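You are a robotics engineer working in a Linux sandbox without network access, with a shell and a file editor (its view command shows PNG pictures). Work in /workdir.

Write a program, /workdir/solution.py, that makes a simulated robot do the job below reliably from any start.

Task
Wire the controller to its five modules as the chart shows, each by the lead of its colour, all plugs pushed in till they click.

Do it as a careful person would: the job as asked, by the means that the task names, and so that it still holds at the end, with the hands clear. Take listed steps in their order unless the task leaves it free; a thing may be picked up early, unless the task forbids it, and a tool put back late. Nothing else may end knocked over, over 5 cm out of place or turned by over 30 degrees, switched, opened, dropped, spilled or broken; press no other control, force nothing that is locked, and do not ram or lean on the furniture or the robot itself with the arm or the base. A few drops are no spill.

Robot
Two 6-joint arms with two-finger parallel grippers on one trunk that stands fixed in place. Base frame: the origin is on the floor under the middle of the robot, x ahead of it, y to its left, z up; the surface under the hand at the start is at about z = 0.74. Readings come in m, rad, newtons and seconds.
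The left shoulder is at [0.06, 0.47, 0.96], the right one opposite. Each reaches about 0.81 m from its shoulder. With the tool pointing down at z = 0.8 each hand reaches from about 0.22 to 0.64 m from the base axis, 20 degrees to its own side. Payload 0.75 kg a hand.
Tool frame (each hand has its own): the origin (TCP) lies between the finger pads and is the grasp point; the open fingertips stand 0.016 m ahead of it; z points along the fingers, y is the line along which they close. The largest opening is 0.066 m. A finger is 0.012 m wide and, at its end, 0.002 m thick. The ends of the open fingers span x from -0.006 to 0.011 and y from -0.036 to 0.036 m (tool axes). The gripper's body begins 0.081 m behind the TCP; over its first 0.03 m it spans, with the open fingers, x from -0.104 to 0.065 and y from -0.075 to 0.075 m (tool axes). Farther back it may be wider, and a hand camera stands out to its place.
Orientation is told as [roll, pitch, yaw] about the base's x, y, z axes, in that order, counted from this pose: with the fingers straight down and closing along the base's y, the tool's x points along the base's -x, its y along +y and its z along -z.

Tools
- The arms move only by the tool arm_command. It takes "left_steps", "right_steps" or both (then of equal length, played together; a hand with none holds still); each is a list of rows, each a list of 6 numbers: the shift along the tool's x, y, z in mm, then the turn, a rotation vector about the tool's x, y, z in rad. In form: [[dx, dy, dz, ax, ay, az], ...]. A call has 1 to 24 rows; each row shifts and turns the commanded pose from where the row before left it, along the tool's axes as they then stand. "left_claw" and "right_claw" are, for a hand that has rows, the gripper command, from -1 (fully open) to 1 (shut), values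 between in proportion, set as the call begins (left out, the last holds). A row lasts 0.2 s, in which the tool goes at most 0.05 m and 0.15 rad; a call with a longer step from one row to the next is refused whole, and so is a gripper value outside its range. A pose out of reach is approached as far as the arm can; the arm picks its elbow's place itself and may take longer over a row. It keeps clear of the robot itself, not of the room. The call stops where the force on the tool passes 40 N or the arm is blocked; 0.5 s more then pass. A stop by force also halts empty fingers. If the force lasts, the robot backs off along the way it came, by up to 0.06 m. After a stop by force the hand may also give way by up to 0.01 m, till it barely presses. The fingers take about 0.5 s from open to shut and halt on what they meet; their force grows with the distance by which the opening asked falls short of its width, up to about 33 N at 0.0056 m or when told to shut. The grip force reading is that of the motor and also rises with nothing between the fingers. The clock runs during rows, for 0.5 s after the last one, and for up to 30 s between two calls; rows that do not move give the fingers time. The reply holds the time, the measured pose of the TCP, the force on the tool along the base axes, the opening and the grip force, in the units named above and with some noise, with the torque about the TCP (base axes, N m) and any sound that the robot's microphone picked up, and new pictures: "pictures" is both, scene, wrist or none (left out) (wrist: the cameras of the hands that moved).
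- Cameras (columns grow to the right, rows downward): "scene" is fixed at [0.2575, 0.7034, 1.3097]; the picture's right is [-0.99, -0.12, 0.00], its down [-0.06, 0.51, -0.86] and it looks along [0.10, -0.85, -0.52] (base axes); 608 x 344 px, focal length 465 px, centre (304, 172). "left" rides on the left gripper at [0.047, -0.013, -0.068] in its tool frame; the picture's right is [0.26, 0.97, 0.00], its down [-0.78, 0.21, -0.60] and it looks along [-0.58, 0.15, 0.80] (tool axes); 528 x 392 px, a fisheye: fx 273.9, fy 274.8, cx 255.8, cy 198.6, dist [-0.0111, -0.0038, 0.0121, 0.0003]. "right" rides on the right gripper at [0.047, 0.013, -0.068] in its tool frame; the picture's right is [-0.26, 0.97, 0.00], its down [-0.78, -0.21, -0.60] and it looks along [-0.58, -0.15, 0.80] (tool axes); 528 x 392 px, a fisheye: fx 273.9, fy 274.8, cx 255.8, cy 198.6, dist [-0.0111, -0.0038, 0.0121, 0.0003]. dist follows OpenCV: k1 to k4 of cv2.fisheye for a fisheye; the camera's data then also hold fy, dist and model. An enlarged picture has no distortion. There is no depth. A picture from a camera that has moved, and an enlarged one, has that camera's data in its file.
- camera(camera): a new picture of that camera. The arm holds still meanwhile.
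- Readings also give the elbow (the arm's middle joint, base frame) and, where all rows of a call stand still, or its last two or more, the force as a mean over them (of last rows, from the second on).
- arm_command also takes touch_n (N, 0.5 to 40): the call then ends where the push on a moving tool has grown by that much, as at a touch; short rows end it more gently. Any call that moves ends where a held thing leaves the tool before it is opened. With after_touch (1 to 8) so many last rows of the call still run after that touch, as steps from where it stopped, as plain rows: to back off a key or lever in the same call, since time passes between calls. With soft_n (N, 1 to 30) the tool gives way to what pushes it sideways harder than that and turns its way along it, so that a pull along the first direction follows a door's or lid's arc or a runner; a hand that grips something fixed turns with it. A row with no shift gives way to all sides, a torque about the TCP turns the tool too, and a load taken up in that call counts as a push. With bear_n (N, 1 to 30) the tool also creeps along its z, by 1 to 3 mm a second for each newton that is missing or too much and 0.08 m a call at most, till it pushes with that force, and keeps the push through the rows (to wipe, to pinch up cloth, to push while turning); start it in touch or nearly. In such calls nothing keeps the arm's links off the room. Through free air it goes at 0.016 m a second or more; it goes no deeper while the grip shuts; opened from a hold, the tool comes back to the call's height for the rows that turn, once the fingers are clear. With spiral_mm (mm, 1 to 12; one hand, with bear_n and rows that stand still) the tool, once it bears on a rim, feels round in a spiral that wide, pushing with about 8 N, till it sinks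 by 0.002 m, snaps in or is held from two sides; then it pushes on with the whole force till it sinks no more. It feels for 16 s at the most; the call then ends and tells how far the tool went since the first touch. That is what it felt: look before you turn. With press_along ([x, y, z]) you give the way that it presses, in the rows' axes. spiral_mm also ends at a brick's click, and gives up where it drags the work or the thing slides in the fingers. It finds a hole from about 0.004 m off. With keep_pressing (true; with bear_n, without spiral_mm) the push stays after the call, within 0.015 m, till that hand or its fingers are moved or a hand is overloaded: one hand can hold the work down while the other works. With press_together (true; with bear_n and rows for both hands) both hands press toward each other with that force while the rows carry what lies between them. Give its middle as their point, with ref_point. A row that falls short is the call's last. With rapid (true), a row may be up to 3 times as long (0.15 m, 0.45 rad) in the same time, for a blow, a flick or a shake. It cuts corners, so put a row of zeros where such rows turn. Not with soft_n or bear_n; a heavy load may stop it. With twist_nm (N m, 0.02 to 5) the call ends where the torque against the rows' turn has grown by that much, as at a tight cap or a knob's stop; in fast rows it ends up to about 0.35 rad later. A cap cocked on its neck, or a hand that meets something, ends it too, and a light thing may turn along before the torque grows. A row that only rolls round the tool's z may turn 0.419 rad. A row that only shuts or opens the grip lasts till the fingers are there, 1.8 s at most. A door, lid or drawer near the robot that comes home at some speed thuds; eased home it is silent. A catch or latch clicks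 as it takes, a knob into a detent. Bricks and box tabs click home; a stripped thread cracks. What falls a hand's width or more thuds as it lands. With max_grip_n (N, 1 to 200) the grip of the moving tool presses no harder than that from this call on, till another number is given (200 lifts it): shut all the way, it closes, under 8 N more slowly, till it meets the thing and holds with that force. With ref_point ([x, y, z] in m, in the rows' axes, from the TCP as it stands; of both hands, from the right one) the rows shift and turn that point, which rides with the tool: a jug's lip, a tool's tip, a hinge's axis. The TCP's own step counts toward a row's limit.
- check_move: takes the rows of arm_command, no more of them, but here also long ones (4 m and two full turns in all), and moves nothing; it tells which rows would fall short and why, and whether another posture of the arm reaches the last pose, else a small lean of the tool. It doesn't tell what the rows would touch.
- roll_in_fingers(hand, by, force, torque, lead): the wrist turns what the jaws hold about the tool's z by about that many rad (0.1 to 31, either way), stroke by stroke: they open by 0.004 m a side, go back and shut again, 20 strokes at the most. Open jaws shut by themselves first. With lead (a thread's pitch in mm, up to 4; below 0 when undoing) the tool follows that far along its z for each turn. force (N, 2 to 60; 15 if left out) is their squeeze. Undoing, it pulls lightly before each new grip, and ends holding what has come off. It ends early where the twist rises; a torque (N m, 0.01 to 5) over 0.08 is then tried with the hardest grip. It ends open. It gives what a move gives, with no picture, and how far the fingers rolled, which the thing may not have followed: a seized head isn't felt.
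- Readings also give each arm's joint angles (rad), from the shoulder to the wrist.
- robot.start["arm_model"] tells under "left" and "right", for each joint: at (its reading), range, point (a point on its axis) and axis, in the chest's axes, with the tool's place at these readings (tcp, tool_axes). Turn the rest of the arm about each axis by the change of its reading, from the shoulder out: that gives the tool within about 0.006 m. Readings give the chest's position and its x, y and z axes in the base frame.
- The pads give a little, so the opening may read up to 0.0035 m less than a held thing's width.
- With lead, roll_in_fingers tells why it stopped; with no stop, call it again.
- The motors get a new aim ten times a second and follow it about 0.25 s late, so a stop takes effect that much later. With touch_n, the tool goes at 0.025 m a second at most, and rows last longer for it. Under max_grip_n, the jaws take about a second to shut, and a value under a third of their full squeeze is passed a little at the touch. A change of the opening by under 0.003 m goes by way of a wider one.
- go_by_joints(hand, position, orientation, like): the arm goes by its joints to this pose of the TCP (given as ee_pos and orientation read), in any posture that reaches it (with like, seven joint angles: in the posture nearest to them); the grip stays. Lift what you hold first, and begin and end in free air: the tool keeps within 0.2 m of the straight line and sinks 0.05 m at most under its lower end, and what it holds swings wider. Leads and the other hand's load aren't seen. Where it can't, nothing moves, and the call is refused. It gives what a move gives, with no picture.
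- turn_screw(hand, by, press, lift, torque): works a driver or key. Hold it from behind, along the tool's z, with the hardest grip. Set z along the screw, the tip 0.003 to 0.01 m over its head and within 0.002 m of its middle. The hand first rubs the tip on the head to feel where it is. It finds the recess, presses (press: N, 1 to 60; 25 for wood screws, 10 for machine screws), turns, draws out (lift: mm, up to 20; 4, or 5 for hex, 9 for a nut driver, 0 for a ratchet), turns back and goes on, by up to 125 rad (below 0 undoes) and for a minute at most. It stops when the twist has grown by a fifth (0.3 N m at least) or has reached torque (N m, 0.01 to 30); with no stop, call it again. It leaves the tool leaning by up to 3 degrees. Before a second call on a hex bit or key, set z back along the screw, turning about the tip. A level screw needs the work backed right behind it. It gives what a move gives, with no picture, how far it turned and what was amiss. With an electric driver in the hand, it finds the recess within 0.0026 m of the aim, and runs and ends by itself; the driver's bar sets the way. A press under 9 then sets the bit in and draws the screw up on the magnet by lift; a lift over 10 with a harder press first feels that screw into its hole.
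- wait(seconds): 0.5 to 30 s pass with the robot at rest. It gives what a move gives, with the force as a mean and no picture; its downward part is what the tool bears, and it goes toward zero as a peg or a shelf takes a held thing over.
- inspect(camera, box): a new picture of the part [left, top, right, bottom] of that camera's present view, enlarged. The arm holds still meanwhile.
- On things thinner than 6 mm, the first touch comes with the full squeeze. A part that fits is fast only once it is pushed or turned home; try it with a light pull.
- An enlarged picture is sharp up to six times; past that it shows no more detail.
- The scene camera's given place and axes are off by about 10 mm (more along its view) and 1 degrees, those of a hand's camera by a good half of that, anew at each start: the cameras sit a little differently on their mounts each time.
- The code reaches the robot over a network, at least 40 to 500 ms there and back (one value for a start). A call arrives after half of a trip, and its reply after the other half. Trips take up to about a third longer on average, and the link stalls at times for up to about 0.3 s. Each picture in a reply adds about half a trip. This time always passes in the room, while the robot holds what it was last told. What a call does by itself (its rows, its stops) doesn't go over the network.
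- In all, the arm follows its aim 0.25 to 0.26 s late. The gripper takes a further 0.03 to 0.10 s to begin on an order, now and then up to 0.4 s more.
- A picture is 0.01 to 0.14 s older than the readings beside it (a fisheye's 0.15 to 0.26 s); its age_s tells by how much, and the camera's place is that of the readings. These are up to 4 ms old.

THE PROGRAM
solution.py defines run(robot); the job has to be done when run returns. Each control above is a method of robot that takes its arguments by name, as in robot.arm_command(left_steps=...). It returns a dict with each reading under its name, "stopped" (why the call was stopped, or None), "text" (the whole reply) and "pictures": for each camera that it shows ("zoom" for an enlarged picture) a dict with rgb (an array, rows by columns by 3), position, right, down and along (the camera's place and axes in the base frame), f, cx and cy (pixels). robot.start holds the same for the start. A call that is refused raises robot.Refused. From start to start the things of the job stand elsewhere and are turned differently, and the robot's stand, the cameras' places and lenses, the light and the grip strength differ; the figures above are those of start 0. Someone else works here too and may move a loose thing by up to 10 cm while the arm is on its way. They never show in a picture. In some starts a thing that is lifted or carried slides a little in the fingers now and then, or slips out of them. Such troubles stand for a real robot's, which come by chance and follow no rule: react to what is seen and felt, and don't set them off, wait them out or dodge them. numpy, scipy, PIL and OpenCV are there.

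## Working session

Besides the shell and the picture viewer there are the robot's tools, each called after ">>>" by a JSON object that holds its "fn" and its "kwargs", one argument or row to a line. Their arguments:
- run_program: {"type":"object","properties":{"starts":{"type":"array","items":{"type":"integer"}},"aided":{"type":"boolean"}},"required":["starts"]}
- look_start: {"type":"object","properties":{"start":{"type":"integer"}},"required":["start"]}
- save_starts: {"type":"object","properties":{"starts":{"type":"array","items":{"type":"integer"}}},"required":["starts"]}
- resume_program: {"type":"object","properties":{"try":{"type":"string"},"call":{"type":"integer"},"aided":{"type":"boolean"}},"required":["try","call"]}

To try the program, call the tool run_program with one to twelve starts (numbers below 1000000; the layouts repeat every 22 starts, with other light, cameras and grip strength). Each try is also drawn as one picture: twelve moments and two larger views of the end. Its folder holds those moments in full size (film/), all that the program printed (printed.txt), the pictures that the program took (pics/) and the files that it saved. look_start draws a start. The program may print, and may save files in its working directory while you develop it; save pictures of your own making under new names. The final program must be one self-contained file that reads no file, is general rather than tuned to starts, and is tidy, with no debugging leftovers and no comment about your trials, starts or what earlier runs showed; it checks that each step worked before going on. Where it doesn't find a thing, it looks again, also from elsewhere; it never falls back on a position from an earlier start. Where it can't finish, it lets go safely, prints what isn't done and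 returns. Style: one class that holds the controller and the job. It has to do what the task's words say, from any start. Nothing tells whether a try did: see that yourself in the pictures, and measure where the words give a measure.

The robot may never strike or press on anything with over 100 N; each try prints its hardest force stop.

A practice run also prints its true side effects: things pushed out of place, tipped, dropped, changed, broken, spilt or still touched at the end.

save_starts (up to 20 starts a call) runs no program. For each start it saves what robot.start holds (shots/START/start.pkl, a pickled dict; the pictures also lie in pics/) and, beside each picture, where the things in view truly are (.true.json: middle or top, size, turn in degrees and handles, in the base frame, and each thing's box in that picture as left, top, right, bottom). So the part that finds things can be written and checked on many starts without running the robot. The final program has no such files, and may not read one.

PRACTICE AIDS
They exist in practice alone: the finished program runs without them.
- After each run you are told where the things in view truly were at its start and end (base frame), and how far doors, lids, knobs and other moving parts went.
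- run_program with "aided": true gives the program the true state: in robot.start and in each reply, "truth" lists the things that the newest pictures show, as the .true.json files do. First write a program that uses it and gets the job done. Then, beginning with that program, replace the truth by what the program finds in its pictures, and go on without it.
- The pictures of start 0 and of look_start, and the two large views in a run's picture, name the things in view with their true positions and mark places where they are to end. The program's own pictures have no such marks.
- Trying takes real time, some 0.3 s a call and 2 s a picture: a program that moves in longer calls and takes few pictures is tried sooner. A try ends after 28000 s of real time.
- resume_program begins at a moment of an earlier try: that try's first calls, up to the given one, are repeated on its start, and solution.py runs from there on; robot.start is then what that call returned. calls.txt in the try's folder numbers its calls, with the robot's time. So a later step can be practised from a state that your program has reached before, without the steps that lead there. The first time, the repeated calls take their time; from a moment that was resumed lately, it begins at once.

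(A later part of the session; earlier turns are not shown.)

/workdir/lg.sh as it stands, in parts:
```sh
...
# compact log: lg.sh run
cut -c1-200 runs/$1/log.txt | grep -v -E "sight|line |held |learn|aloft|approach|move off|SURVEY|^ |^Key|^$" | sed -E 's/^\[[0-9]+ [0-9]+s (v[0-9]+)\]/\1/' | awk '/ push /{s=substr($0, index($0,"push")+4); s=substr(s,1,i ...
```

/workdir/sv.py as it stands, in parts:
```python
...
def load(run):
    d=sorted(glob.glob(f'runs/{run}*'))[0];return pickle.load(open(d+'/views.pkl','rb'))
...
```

```bash
cd /workdir && cat > ps3.py <<'E'
import re,glob,sys,numpy as np,sv
np.set_printoptions(precision=1,suppress=True,linewidth=170)
def pushes(runs):
  rows=[]
  for run in runs:
    for f in sorted(glob.glob(f'runs/{run}_*/log.txt')):
      V=sv.load(f[5:-8])[0];cur=None;tip=None
      for l in open(f):
        m=re.search(r'INSERT (\w+) (\S+)',l)
        if m: sock=m.group(1);roll=m.group(2);k=0
        if ' line tip' in l: tip=np.array(re.search(r'tip \[([^]]*)\]',l).group(1).split(),float);cur=None;hole='NOHOLE' not in l;held=re.search(r'held (\[[^]]*\] \S+)',l).group(1)
        if ' push ' in l or 'HEARD snap' in l:
            n=int(re.search(r' v(\d+)\]',l).group(1))
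            if cur is None: k+=1;cur=dict(run=f[5:-8],sock=sock,roll=roll,k=k,hand=V[n-1].hand,q=V[n-1].q,tip=tip,ok=False,w=[],n=n,hole=hole,held=held);rows.append(cur)
            if 'snap' in l: cur['ok']=len(cur['w'])+1
            elif not cur['ok'] or len(cur['w'])<cur['ok']: cur['w'].append(np.array(re.search(r'push \[([^]]*)\]',l).group(1).split(),float))
  return rows
if __name__=='__main__':
  rows=pushes(sys.argv[1:])
  for r in sorted(rows,key=lambda r:(not r['ok'],r['q'][2])):
    s=np.array([1,1 if r['hand']=='left' else -1,1])
    print('OK' if r['ok'] else '--',r['run'][9:],r['n'],r['sock'][:4],r['hand'][0],r['roll'].strip('-'),f"k{r['k']} e{r['q'][2]:.1f}",'' if r['hole'] else 'NH',*[' '.join(f'{v:.1f}' for v in w*s)+' |' for w in [r['tip']]+r['w'][:5]])
E
python3 ps3.py 020
```

```text
OK 26 129 OUT2 r 12 k2 e0.9  -5.4 1.1 0.2 | 2.2 -0.0 0.3 | 4.6 -2.0 -2.0 | 6.5 -2.1 -2.3 | 10.1 -1.9 -1.7 |
OK 39 187 OUT1 r 12 k1 e1.1 NH -4.5 -0.3 0.5 | 0.6 -0.9 -0.1 | 4.0 -2.2 -1.9 | 5.6 -2.2 -2.6 | 6.7 -2.2 -2.2 | 8.9 -1.9 -1.2 |
OK 39 150 IN2 l 12 k1 e1.1 NH -3.7 0.0 0.1 | 2.1 -0.2 -0.3 | 5.8 -0.6 -0.6 | 10.1 -0.3 -1.0 |
OK 28 51 OUT3 r 24 k1 e1.1  -4.1 1.3 0.0 | 1.5 -0.2 1.0 | 5.5 -1.8 -1.1 | 9.6 -2.2 -1.0 |
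OK 28 41 VALV r 12 k3 e1.1  -4.7 -0.0 1.0 | 0.8 -0.9 -1.0 | 2.2 -1.2 -0.7 | 2.2 -1.1 -0.9 | 4.8 -1.7 -1.2 | 9.5 -2.3 -1.7 |
OK 39 44 IN1 l 0 k1 e1.2 NH -4.0 0.6 -0.1 | 1.5 0.7 -0.6 | 5.4 -0.2 -0.5 | 7.1 -0.8 -4.4 | 7.4 -0.5 -4.2 | 10.5 -0.8 -2.8 |
OK 25 91 OUT1 l 24 k1 e1.2  -4.5 0.3 -0.3 | 2.5 -1.0 0.7 | 2.4 -0.6 0.9 | 2.4 -0.7 0.8 | 4.4 -1.5 -1.5 | 6.5 -2.2 -3.0 |
OK 26 171 OUT1 l 0 k1 e1.2 NH -4.2 -0.2 0.5 | 1.2 -0.7 0.7 | 6.1 -0.6 0.3 | 10.5 -0.3 0.5 |
OK 25 128 IN2 l 12 k1 e1.2  -4.8 1.2 -0.6 | 1.5 -0.1 -0.3 | 4.9 -0.7 -0.5 | 10.0 -0.7 -1.3 |
OK 26 77 OUT3 r 12 k1 e1.2  -4.6 0.6 -0.2 | 1.5 -1.0 -1.0 | 1.2 -1.5 -1.4 | 1.8 -0.6 -1.0 | 5.1 -0.9 -1.0 | 9.6 -1.1 -1.3 |
OK 25 39 IN1 l 0 k1 e1.2  -4.2 -0.8 0.0 | 1.6 -0.8 -0.0 | 4.9 -1.2 -1.3 | 9.3 -1.3 -1.7 |
OK 22 102 OUT2 l 24 k1 e1.2  -5.5 0.5 -1.1 | 1.0 1.3 -4.8 | 0.7 0.1 -3.2 | 1.0 -1.7 -1.1 | 6.0 -1.1 0.0 | 10.1 -1.1 0.5 |
OK 26 29 IN2 l 0 k1 e1.2  -3.8 1.2 -0.8 | 1.9 0.2 -0.0 | 3.0 -1.4 -1.8 | 9.8 -0.9 -1.4 |
OK 28 95 OUT1 l 0 k1 e1.2  -3.7 0.8 -0.3 | 1.3 -1.2 -0.7 | 1.4 -1.0 -0.3 | 1.5 -0.9 -0.1 | 5.5 -1.2 0.2 | 9.9 -1.2 0.5 |
OK 28 149 VALV r 12 k1 e1.2  -3.2 1.1 -0.5 | 2.5 0.3 -0.6 | 6.7 -1.1 0.1 | 11.3 -1.3 0.2 |
OK 22 56 VALV r 0 k1 e1.2  -3.8 -0.2 0.2 | 1.6 -0.4 0.3 | 6.4 -0.6 0.1 | 11.3 -0.7 -0.4 |
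OK 25 61 OUT3 r 0 k1 e1.3  -4.2 0.7 0.7 | 1.6 -0.8 -0.0 | 6.0 -1.3 -1.2 | 10.2 -1.1 -1.3 |
OK 28 61 OUT2 l 12 k1 e1.3  -4.0 0.7 0.0 | 1.6 -1.1 -0.2 | 1.6 -1.2 -0.2 | 1.1 -0.9 -0.4 | 5.1 -0.9 0.7 | 7.4 -1.4 -2.5 |
OK 39 64 OUT3 r 0 k1 e1.3  -4.8 0.7 0.1 | 1.8 -0.2 -0.2 | 5.4 -0.8 -0.3 | 10.1 -0.9 -0.2 |
OK 39 84 OUT2 r 12 k1 e1.3  -4.0 0.8 0.1 | 0.9 -0.1 0.1 | 5.2 -1.1 -1.6 | 8.8 -1.1 -1.9 |
OK 26 67 VALV r 0 k1 e1.3  -3.2 -0.5 0.4 | 2.2 -0.7 0.8 | 2.5 -0.8 0.7 | 3.5 -0.8 0.8 | 6.5 -1.5 -1.4 | 10.6 -1.6 -1.1 |
OK 22 79 OUT3 r 12 k1 e1.3 NH -3.0 1.4 -0.1 | 0.8 0.7 -3.1 | 2.5 -0.4 -0.2 | 5.9 -0.9 -1.3 | 9.9 -0.7 -1.4 |
OK 25 81 OUT2 r 12 k1 e1.3  -4.4 0.3 0.5 | 2.0 -0.5 0.3 | 5.8 -0.4 0.0 | 11.0 -0.7 -0.1 |
OK 26 57 IN1 l 0 k1 e1.4  -3.6 1.0 -0.6 | 1.4 -1.0 -0.4 | 1.5 -1.2 -0.2 | 1.4 -1.2 -0.0 | 5.5 -0.9 -1.2 | 6.9 -0.9 -3.4 |
OK 28 169 IN2 l 0 k1 e1.4  -3.8 0.1 -0.5 | 2.3 -0.7 0.1 | 5.2 -0.6 0.2 | 10.3 -1.3 -0.6 |
OK 22 43 IN1 l 0 k1 e1.5 NH -4.1 0.5 0.3 | 2.2 0.3 0.3 | 5.5 -0.7 -2.8 | 7.4 -0.6 -2.7 | 9.8 -0.4 -2.4 |
OK 22 24 SENS l 0 k1 e1.5  -4.3 -0.1 -0.5 | 3.9 0.9 0.1 | 4.6 0.2 -0.3 | 14.0 -0.8 -0.8 |
OK 41 23 SENS l 0 k1 e1.5  -4.0 0.2 -0.4 | 2.0 -0.1 0.3 | 5.4 -0.4 -0.4 | 10.1 -0.0 -0.4 |
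OK 39 33 SENS l 0 k1 e1.5 NH -3.7 0.6 0.6 | 3.0 -0.3 0.7 | 6.9 -0.5 0.1 | 11.4 -0.6 -0.1 |
OK 28 132 LAMP r 0 k1 e1.5 NH -4.8 -0.6 0.4 | 2.5 -0.2 -0.3 | 6.2 -1.1 -0.4 | 11.5 -1.2 -0.5 |
OK 25 23 SENS l 0 k1 e1.5  -4.3 -0.1 -0.4 | 1.0 -0.5 -0.3 | 1.8 -1.2 -2.1 | 6.5 -1.2 -3.8 | 10.2 -0.9 -2.8 |
OK 41 62 SENS l 0 k1 e1.5 NH -3.3 0.7 -0.0 | 1.4 -0.3 0.2 | 5.0 -0.4 -1.5 | 9.4 -0.1 -1.3 |
OK 26 47 SENS l 0 k1 e1.5  -3.6 0.9 -0.6 | 2.4 -0.1 0.1 | 6.1 -0.8 -1.6 | 10.8 -0.4 -1.3 |
OK 39 54 VALV r 0 k1 e1.5  -3.5 1.3 -0.6 | 2.4 -0.3 -0.5 | 6.4 -0.3 -0.2 | 11.8 -0.5 -0.1 |
OK 25 50 VALV r 0 k1 e1.5  -4.6 -0.1 -0.7 | 2.3 0.5 -0.4 | 7.2 -0.4 -0.5 | 11.7 -0.4 -0.2 |
OK 26 184 LAMP r 0 k1 e1.5  -4.2 -0.1 0.2 | 3.2 -0.2 -0.2 | 7.2 -0.6 -0.5 | 12.6 -0.7 -0.7 |
OK 28 189 IN1 l 0 k1 e1.6  -3.3 0.9 0.8 | 2.0 -0.0 -0.5 | 2.7 -1.1 -2.0 | 7.1 -1.0 -2.1 | 10.4 -0.6 -1.9 |
OK 28 84 MOTO r 0 k1 e1.6  -2.6 1.1 -0.3 | 2.7 -0.6 0.9 | 3.0 -0.5 0.8 | 6.6 -1.1 0.3 | 11.2 -1.2 -0.2 |
OK 28 26 IN1 l 0 k1 e1.6  -3.5 0.8 -0.5 | 3.0 -0.4 0.8 | 6.5 -1.0 -0.5 | 11.0 -1.3 -0.6 |
OK 26 19 BUTT l 0 k1 e1.6  -3.5 0.2 -0.2 | 2.7 -0.3 -1.2 | 3.7 -0.6 -0.4 | 7.0 -0.6 -0.4 | 12.1 -0.0 -0.5 |
OK 39 113 BUTT l 0 k1 e1.7 NH -3.5 -0.0 -0.1 | 3.0 -0.1 -0.6 | 6.8 -0.2 -0.6 | 12.0 -0.3 -0.6 |
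OK 39 177 LAMP r 0 k1 e1.7  -2.8 0.3 0.1 | 2.2 0.4 -1.3 | 3.2 -0.3 0.2 | 6.4 -0.5 -0.2 | 11.3 -0.6 0.0 |
OK 25 118 BUTT l 0 k1 e1.7  -2.8 0.6 0.2 | 1.4 -0.0 -1.4 | 1.6 -0.0 -1.5 | 1.5 -0.4 -1.7 | 5.5 -0.8 -1.3 | 6.9 -0.8 -3.2 |
OK 26 99 MOTO r 0 k1 e1.7  -3.7 1.0 -0.5 | 3.4 0.6 -0.7 | 6.8 -0.5 -0.5 | 12.1 -0.7 -0.6 |
OK 28 179 SENS l 0 k1 e1.8  -3.3 1.0 -0.1 | 2.5 -0.2 0.4 | 6.3 -0.3 0.1 | 11.8 -0.6 -0.5 |
OK 28 16 SENS l 0 k1 e1.8  -3.2 0.6 0.1 | 3.0 -0.4 0.6 | 6.1 -0.7 -2.4 | 7.4 -0.7 -2.4 | 11.7 -0.9 -1.6 |
OK 25 107 LAMP r 0 k5 e1.9  -5.3 -1.1 -0.5 | 4.4 1.5 0.7 | 6.3 -1.4 1.5 | 3.9 0.1 -0.2 | 9.0 1.2 0.7 | 11.3 1.1 0.4 |
OK 28 159 BUTT l 0 k1 e1.9  -4.5 0.7 0.9 | 3.3 -0.4 0.4 | 7.4 -0.5 -0.4 | 11.5 -0.7 -0.3 |
OK 39 74 MOTO r 0 k1 e1.9  -2.9 1.0 0.1 | 2.1 -0.7 -0.3 | 6.7 -0.9 -2.1 | 12.1 -0.9 -0.1 |
OK 25 71 MOTO r 0 k1 e1.9  -3.6 0.6 -0.2 | 2.7 -0.4 0.5 | 7.6 -0.7 -1.7 | 11.8 -0.4 -1.3 |
-- 26 89 OUT2 l 24 k2 e0.9  -4.4 -0.8 0.0 | -5.6 -6.2 0.6 | -5.8 -9.9 1.4 | -5.8 -5.8 -4.6 |
-- 22 68 OUT3 r 12 k2 e0.9  -4.2 0.4 -0.8 | 1.5 1.1 -2.3 | 2.6 -0.8 0.8 | 1.5 -1.0 -0.9 | 1.7 -3.3 -3.8 | 1.3 -4.1 -4.5 |
-- 22 69 OUT3 r 12 k3 e0.9  -4.3 0.8 0.3 | 2.7 -0.6 -0.1 | 6.0 -1.3 -2.2 |
-- 26 141 OUT1 l 12 k2 e1.0  -4.4 1.5 -0.1 | -1.2 -1.3 -0.9 | -1.2 -1.9 -1.4 | -2.3 -3.8 -0.2 |
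-- 26 111 OUT2 r 24 k2 e1.0  -3.2 -0.1 0.1 | 1.8 -0.1 0.2 | 2.3 -2.2 -2.6 | 3.4 -4.0 -5.6 | 2.6 -3.9 -5.6 |
-- 26 127 OUT2 r 12 k1 e1.1 NH -4.2 1.2 0.1 | 1.1 -0.8 1.1 | 1.6 -0.9 0.7 | 1.6 -1.0 -1.0 | 3.3 -2.1 -3.0 | 4.9 -2.5 -3.9 |
-- 26 156 OUT1 l 12 k3 e1.1  -4.7 1.2 2.0 | 1.7 -0.1 0.3 | 5.8 -0.0 0.0 | 8.1 -0.0 -0.1 | 8.4 0.1 -0.2 |
-- 26 154 OUT1 l 12 k2 e1.2  -3.8 1.3 -0.2 | 0.8 0.0 1.0 | 1.9 0.2 0.6 | 5.4 -0.9 -2.8 | 6.4 -1.0 -4.1 | 8.4 -1.4 -3.3 |
-- 22 66 OUT3 r 12 k1 e1.2  -4.9 0.1 -0.7 | 0.4 -0.3 -0.9 | 1.3 -2.7 -5.6 | 0.4 -3.1 -5.6 |
-- 26 109 OUT2 r 24 k1 e1.2  -3.7 0.4 -0.1 | 0.8 0.1 -0.7 | 4.2 -1.7 -2.9 | 5.2 -2.2 -4.2 | 5.2 -1.9 -4.3 |
-- 26 87 OUT2 l 24 k1 e1.2  -4.6 -0.6 -0.1 | 0.9 -0.6 -0.5 | 1.5 -2.9 -2.9 | 2.9 -4.3 -6.4 | 1.0 -5.0 -9.3 |
-- 26 139 OUT1 l 12 k1 e1.2  -3.7 -0.6 0.6 | 0.3 -0.8 0.1 | 3.8 -1.8 -4.4 | 3.8 -2.0 -4.5 |
-- 28 39 VALV r 12 k2 e1.2  -3.5 0.9 0.1 | 1.1 -0.8 -0.1 | 4.7 -2.5 -1.9 | 6.4 -3.3 -4.2 | 6.1 -2.7 -4.3 |
-- 26 151 OUT1 l 12 k1 e1.2  -4.2 0.3 0.3 | 0.9 0.2 0.4 | 4.1 -1.4 -2.2 | 5.7 -1.3 -3.1 | 6.4 -1.6 -3.8 | 10.5 -1.5 -2.1 |
-- 28 37 VALV r 12 k1 e1.3  -4.2 0.7 0.4 | 0.8 -1.4 -0.9 | 0.7 -1.3 -1.0 | 0.8 -1.4 -0.9 | 1.4 -2.4 -2.6 | 6.6 -2.8 -4.4 |
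-- 25 101 LAMP r 0 k1 e1.8  -3.3 0.3 0.3 | 5.1 -1.0 0.5 | 4.8 -0.3 0.9 | 10.3 -0.2 2.6 | 12.1 -0.1 2.0 | 12.9 -0.1 1.9 |
-- 25 102 LAMP r 0 k2 e1.8  -4.5 0.5 -0.2 | 4.6 -0.5 1.0 | 3.5 -1.0 -0.4 | 3.8 0.3 -0.4 | 10.3 0.4 2.0 | 12.4 0.4 1.7 |
-- 25 104 LAMP r 0 k3 e1.8  -4.5 0.0 1.5 | 4.8 -0.7 0.5 | 8.9 -0.1 0.3 | 10.6 0.0 0.3 | 11.5 0.2 0.4 | 11.9 0.2 0.3 |
-- 25 106 LAMP r 0 k4 e1.8  -3.8 0.3 -1.5 | 5.1 -0.8 1.3 | 4.8 0.6 0.5 | 9.4 0.1 1.5 | 11.9 0.1 1.3 | 12.2 0.1 1.3 |
```

```bash
cd /workdir && ls runs/020_start25; sed -n 300,304p runs/020_start25/calls.txt | cut -c1-300; f() { awk -v a=$2 -v b=$3 '{match($0,/v[0-9]+\]/); n=substr($0,RSTART+1,RLENGTH-2)+0; if(n>=a&&n<=b) print}' runs/$1/log.txt | grep -v -E "SURVEY|approach" | sed -E 's/^\[[0-9]+ [0-9]+s //; s/ +/ /g' | cut -c1-150; echo; }; f 020_start25 98 107; python3 sv.py 020_start25 99,101,102,107 4 0.5
```

```text
calls.txt
film
film.png
log.txt
pics
printed.txt
solution.py
views.pkl
300 530.0 s arm_command
301 531.8 s arm_command
302 533.7 s arm_command
303 535.6 s arm_command
304 535.9 s inspect
v98] held [-1.1 -0.5 13.2] tilt 21.0 [23, 22, 24, 22, 19, 15]
v98] INSERT LAMP 0
v99] learn right False 26 0.47 [ 5.1 -10. 0.4] [-0.1 2.2 1. ]
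v99] sight 38 0.59 [0. 0. 0.]
v100] line tip [-19.9 1.8 -2.6] corr [-0.1 -0.9 -3.3] hole 12 18 held [-0.9 -0.5 12.9] 22 24
v101] line tip [-3.3 -0.3 0.3] corr [ 0. -1.1 -3.3] hole 9 22 held [-0.7 -0.5 12.5] 23 25
v101] push [5.1 1. 0.5] [ 0. -0. 0.2] F [-3.4, -1.5, 1.8]
v101] push [4.8 0.3 0.9] [-0.3 -0.2 0.1] F [5.2, 3.1, -3.5]
v101] push [10.3 0.2 2.6] [ 0.4 -0.4 -0. ] F [-7.2, -3.2, 2.4]
v101] push [12.1 0.1 2. ] [ 0.3 -0.1 0.1] F [-19.6, -6.2, 8.1]
v101] push [12.9 0.1 1.9] [ 0.5 -0.4 -0.5] F [-18.5, -2.9, 7.6]
v101] push [13.4 0.2 1.8] [ 0.5 -0.4 0.1] F [-24.0, -4.1, 6.9]
v101] push [13.1 0.6 1.6] [ 0.5 -0.6 0. ] F [1.5, 0.5, 1.0]
v102] line tip [-4.5 -0.5 -0.2] corr [ 0.4 -1. -3.3] hole 11 25 held [-0.4 -0.6 12.1] 25 20
v102] push [4.6 0.5 1. ] [-0.1 -0.2 0.1] F [-4.1, -2.0, 1.6]
v102] push [ 3.5 1. -0.4] [0.1 0.1 0.1] F [0.7, 0.7, 1.1]
v102] push [ 3.8 -0.3 -0.4] [-0.3 0. -0.1] F [4.7, 3.6, -3.6]
v102] push [10.3 -0.4 2. ] [ 0.1 0. -0.2] F [-10.2, -4.4, 2.4]
v102] push [12.4 -0.4 1.7] [ 0.3 -0.2 -0.3] F [-18.0, -5.4, 6.2]
v102] push [13. -0.5 1.7] [ 0.2 -0.4 0. ] F [-18.4, -2.4, 6.1]
v102] push [13.5 -0.3 1.6] [ 0.4 -0.4 0.2] F [-21.7, -4.3, 4.9]
v102] push [13.3 -0. 1.6] [ 0.3 -0.5 0. ] F [1.1, -0.3, 3.3]
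v103] line tip [-5.5 -0. 0.5] corr [ 0.5 -1.1 -3.6] hole 9 23 held [ 0.6 -0.5 10.6] 28 23
v104] line tip [-4.5 -0. 1.5] corr [ 0.8 -0.9 -3.5] hole 5 20 held [ 0.8 -0.3 10.2] 29 25
v104] push [4.8 0.7 0.5] [-0.1 0.1 -0. ] F [-3.6, -2.4, 1.9]
v104] push [8.9 0.1 0.3] [ 0.3 -0.1 0. ] F [-6.6, -2.3, 1.8]
v104] push [10.6 -0. 0.3] [0.3 0.1 0. ] F [-16.1, -4.4, 2.6]
v104] push [11.5 -0.2 0.4] [ 0.3 0.1 -0.1] F [-19.0, -5.3, 1.7]
v104] push [11.9 -0.2 0.3] [ 0.4 0.1 -0.4] F [-16.3, -1.1, -0.2]
v104] push [11.8 0.1 0.3] [ 0.5 0.1 -0.4] F [2.5, 3.0, -0.2]
v104] move off [ 1. -1. 0.1] tries 4
v105] line tip [-4.5 0.9 -1.8] corr [ 1. -0.7 -3.4] hole 9 23 held [ 0.6 -0.3 10.6] 30 28
v106] line tip [-3.8 -0.3 -1.5] corr [ 1.2 -0.7 -3.6] hole 9 23 held [ 0.8 -0.2 10.4] 31 26
v106] push [5.1 0.8 1.3] [ 0.1 -0.1 0.2] F [-4.0, -2.4, 1.3]
v106] push [ 4.8 -0.6 0.5] [-0.1 -0.2 -0.1] F [0.6, 0.3, 2.5]
v106] push [ 9.4 -0.1 1.5] [ 0.1 0.2 -0.1] F [-8.5, -3.9, 3.0]
v106] push [11.9 -0.1 1.3] [ 0.5 -0.1 -0.5] F [-14.1, -3.3, 4.0]
v106] push [12.2 -0.1 1.3] [ 0.3 -0.2 -0. ] F [-14.3, -2.0, 2.8]
v106] push [12.7 0.1 1.5] [ 0.1 -0.3 0.3] F [-18.0, -1.5, 0.6]
v106] push [12.4 0.4 1.6] [-0. -0.1 0.1] F [1.8, -0.2, -4.4]
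v107] line tip [-5.3 1.1 -0.5] corr [ 1.2 -0.6 -3.7] hole 7 21 held [ 1.2 -0.1 9.6] 31 27
v107] push [ 4.4 -1.5 0.7] [-0.2 0.1 0.1] F [-4.2, -2.1, 1.7]
v107] push [6.3 1.4 1.5] [ 0.1 -0.5 0. ] F [-2.0, -2.1, 2.6]
v107] push [ 3.9 -0.1 -0.2] [-0.3 0.1 0.1] F [2.8, 3.0, -4.1]
v107] push [ 9. -1.2 0.7] [-0.1 0.1 -0. ] F [-8.2, -2.8, 2.6]
v107] push [11.3 -1.1 0.4] [ 0.2 0.1 -0.3] F [-18.4, -5.7, 2.5]
v107] push [13.4 -1.3 0.2] [-0.1 -0. -0.2] F [-16.6, -5.5, -0.1]
v107] HEARD snap
v107] push [14.5 -1.5 0.8] [ 0.2 -0.3 -0.4] F [-8.9, 3.6, -7.4]
v107] push [14.3 -1.3 0.7] [ 0.2 -0.4 -0.6] F [1.1, 0.6, -2.9]
```

View /workdir/tmp/m.png

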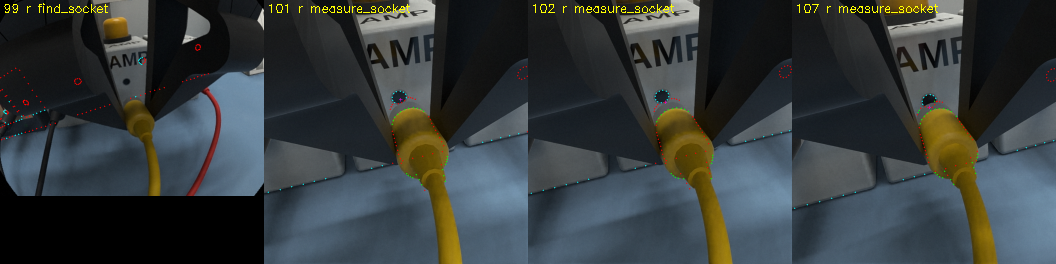

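```bash
cd /workdir; stat -c '%y %n' solution.py runs/020_*/log.txt runs/020_*/solution.py runs/020_*/film.png | cut -c12-19,36-; python3 sv.py 020_start22 31,89,90 3 0.6; cp tmp/m.png tmp/m1.png; python3 sv.py 020_start39 132,165,166 3 0.6; cp tmp/m.png tmp/m2.png; python3 sv.py 020_start28 112,111,110 3 0.6; python3 -c "
import cv2,numpy as np
a=[cv2.imread(f'tmp/{n}.png') for n in ('m1','m2','m')];w=max(i.shape[1] for i in a)
cv2.imwrite('tmp/m.png',np.vstack([np.pad(i,((0,0),(0,w-i.shape[1]),(0,0))) for i in a]))"
```

```text
22:09:17 solution.py
22:31:22 runs/020_start22/log.txt
22:31:45 runs/020_start25/log.txt
22:39:42 runs/020_start26/log.txt
22:37:26 runs/020_start28/log.txt
22:37:48 runs/020_start39/log.txt
22:22:05 runs/020_start41/log.txt
22:12:09 runs/020_start22/solution.py
22:11:38 runs/020_start25/solution.py
22:11:37 runs/020_start26/solution.py
22:11:37 runs/020_start28/solution.py
22:12:11 runs/020_start39/solution.py
22:11:37 runs/020_start41/solution.py
00:00:00 runs/020_start22/film.png
00:00:00 runs/020_start25/film.png
00:00:00 runs/020_start26/film.png
00:00:00 runs/020_start28/film.png
00:00:00 runs/020_start39/film.png
00:00:00 runs/020_start41/film.png
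```

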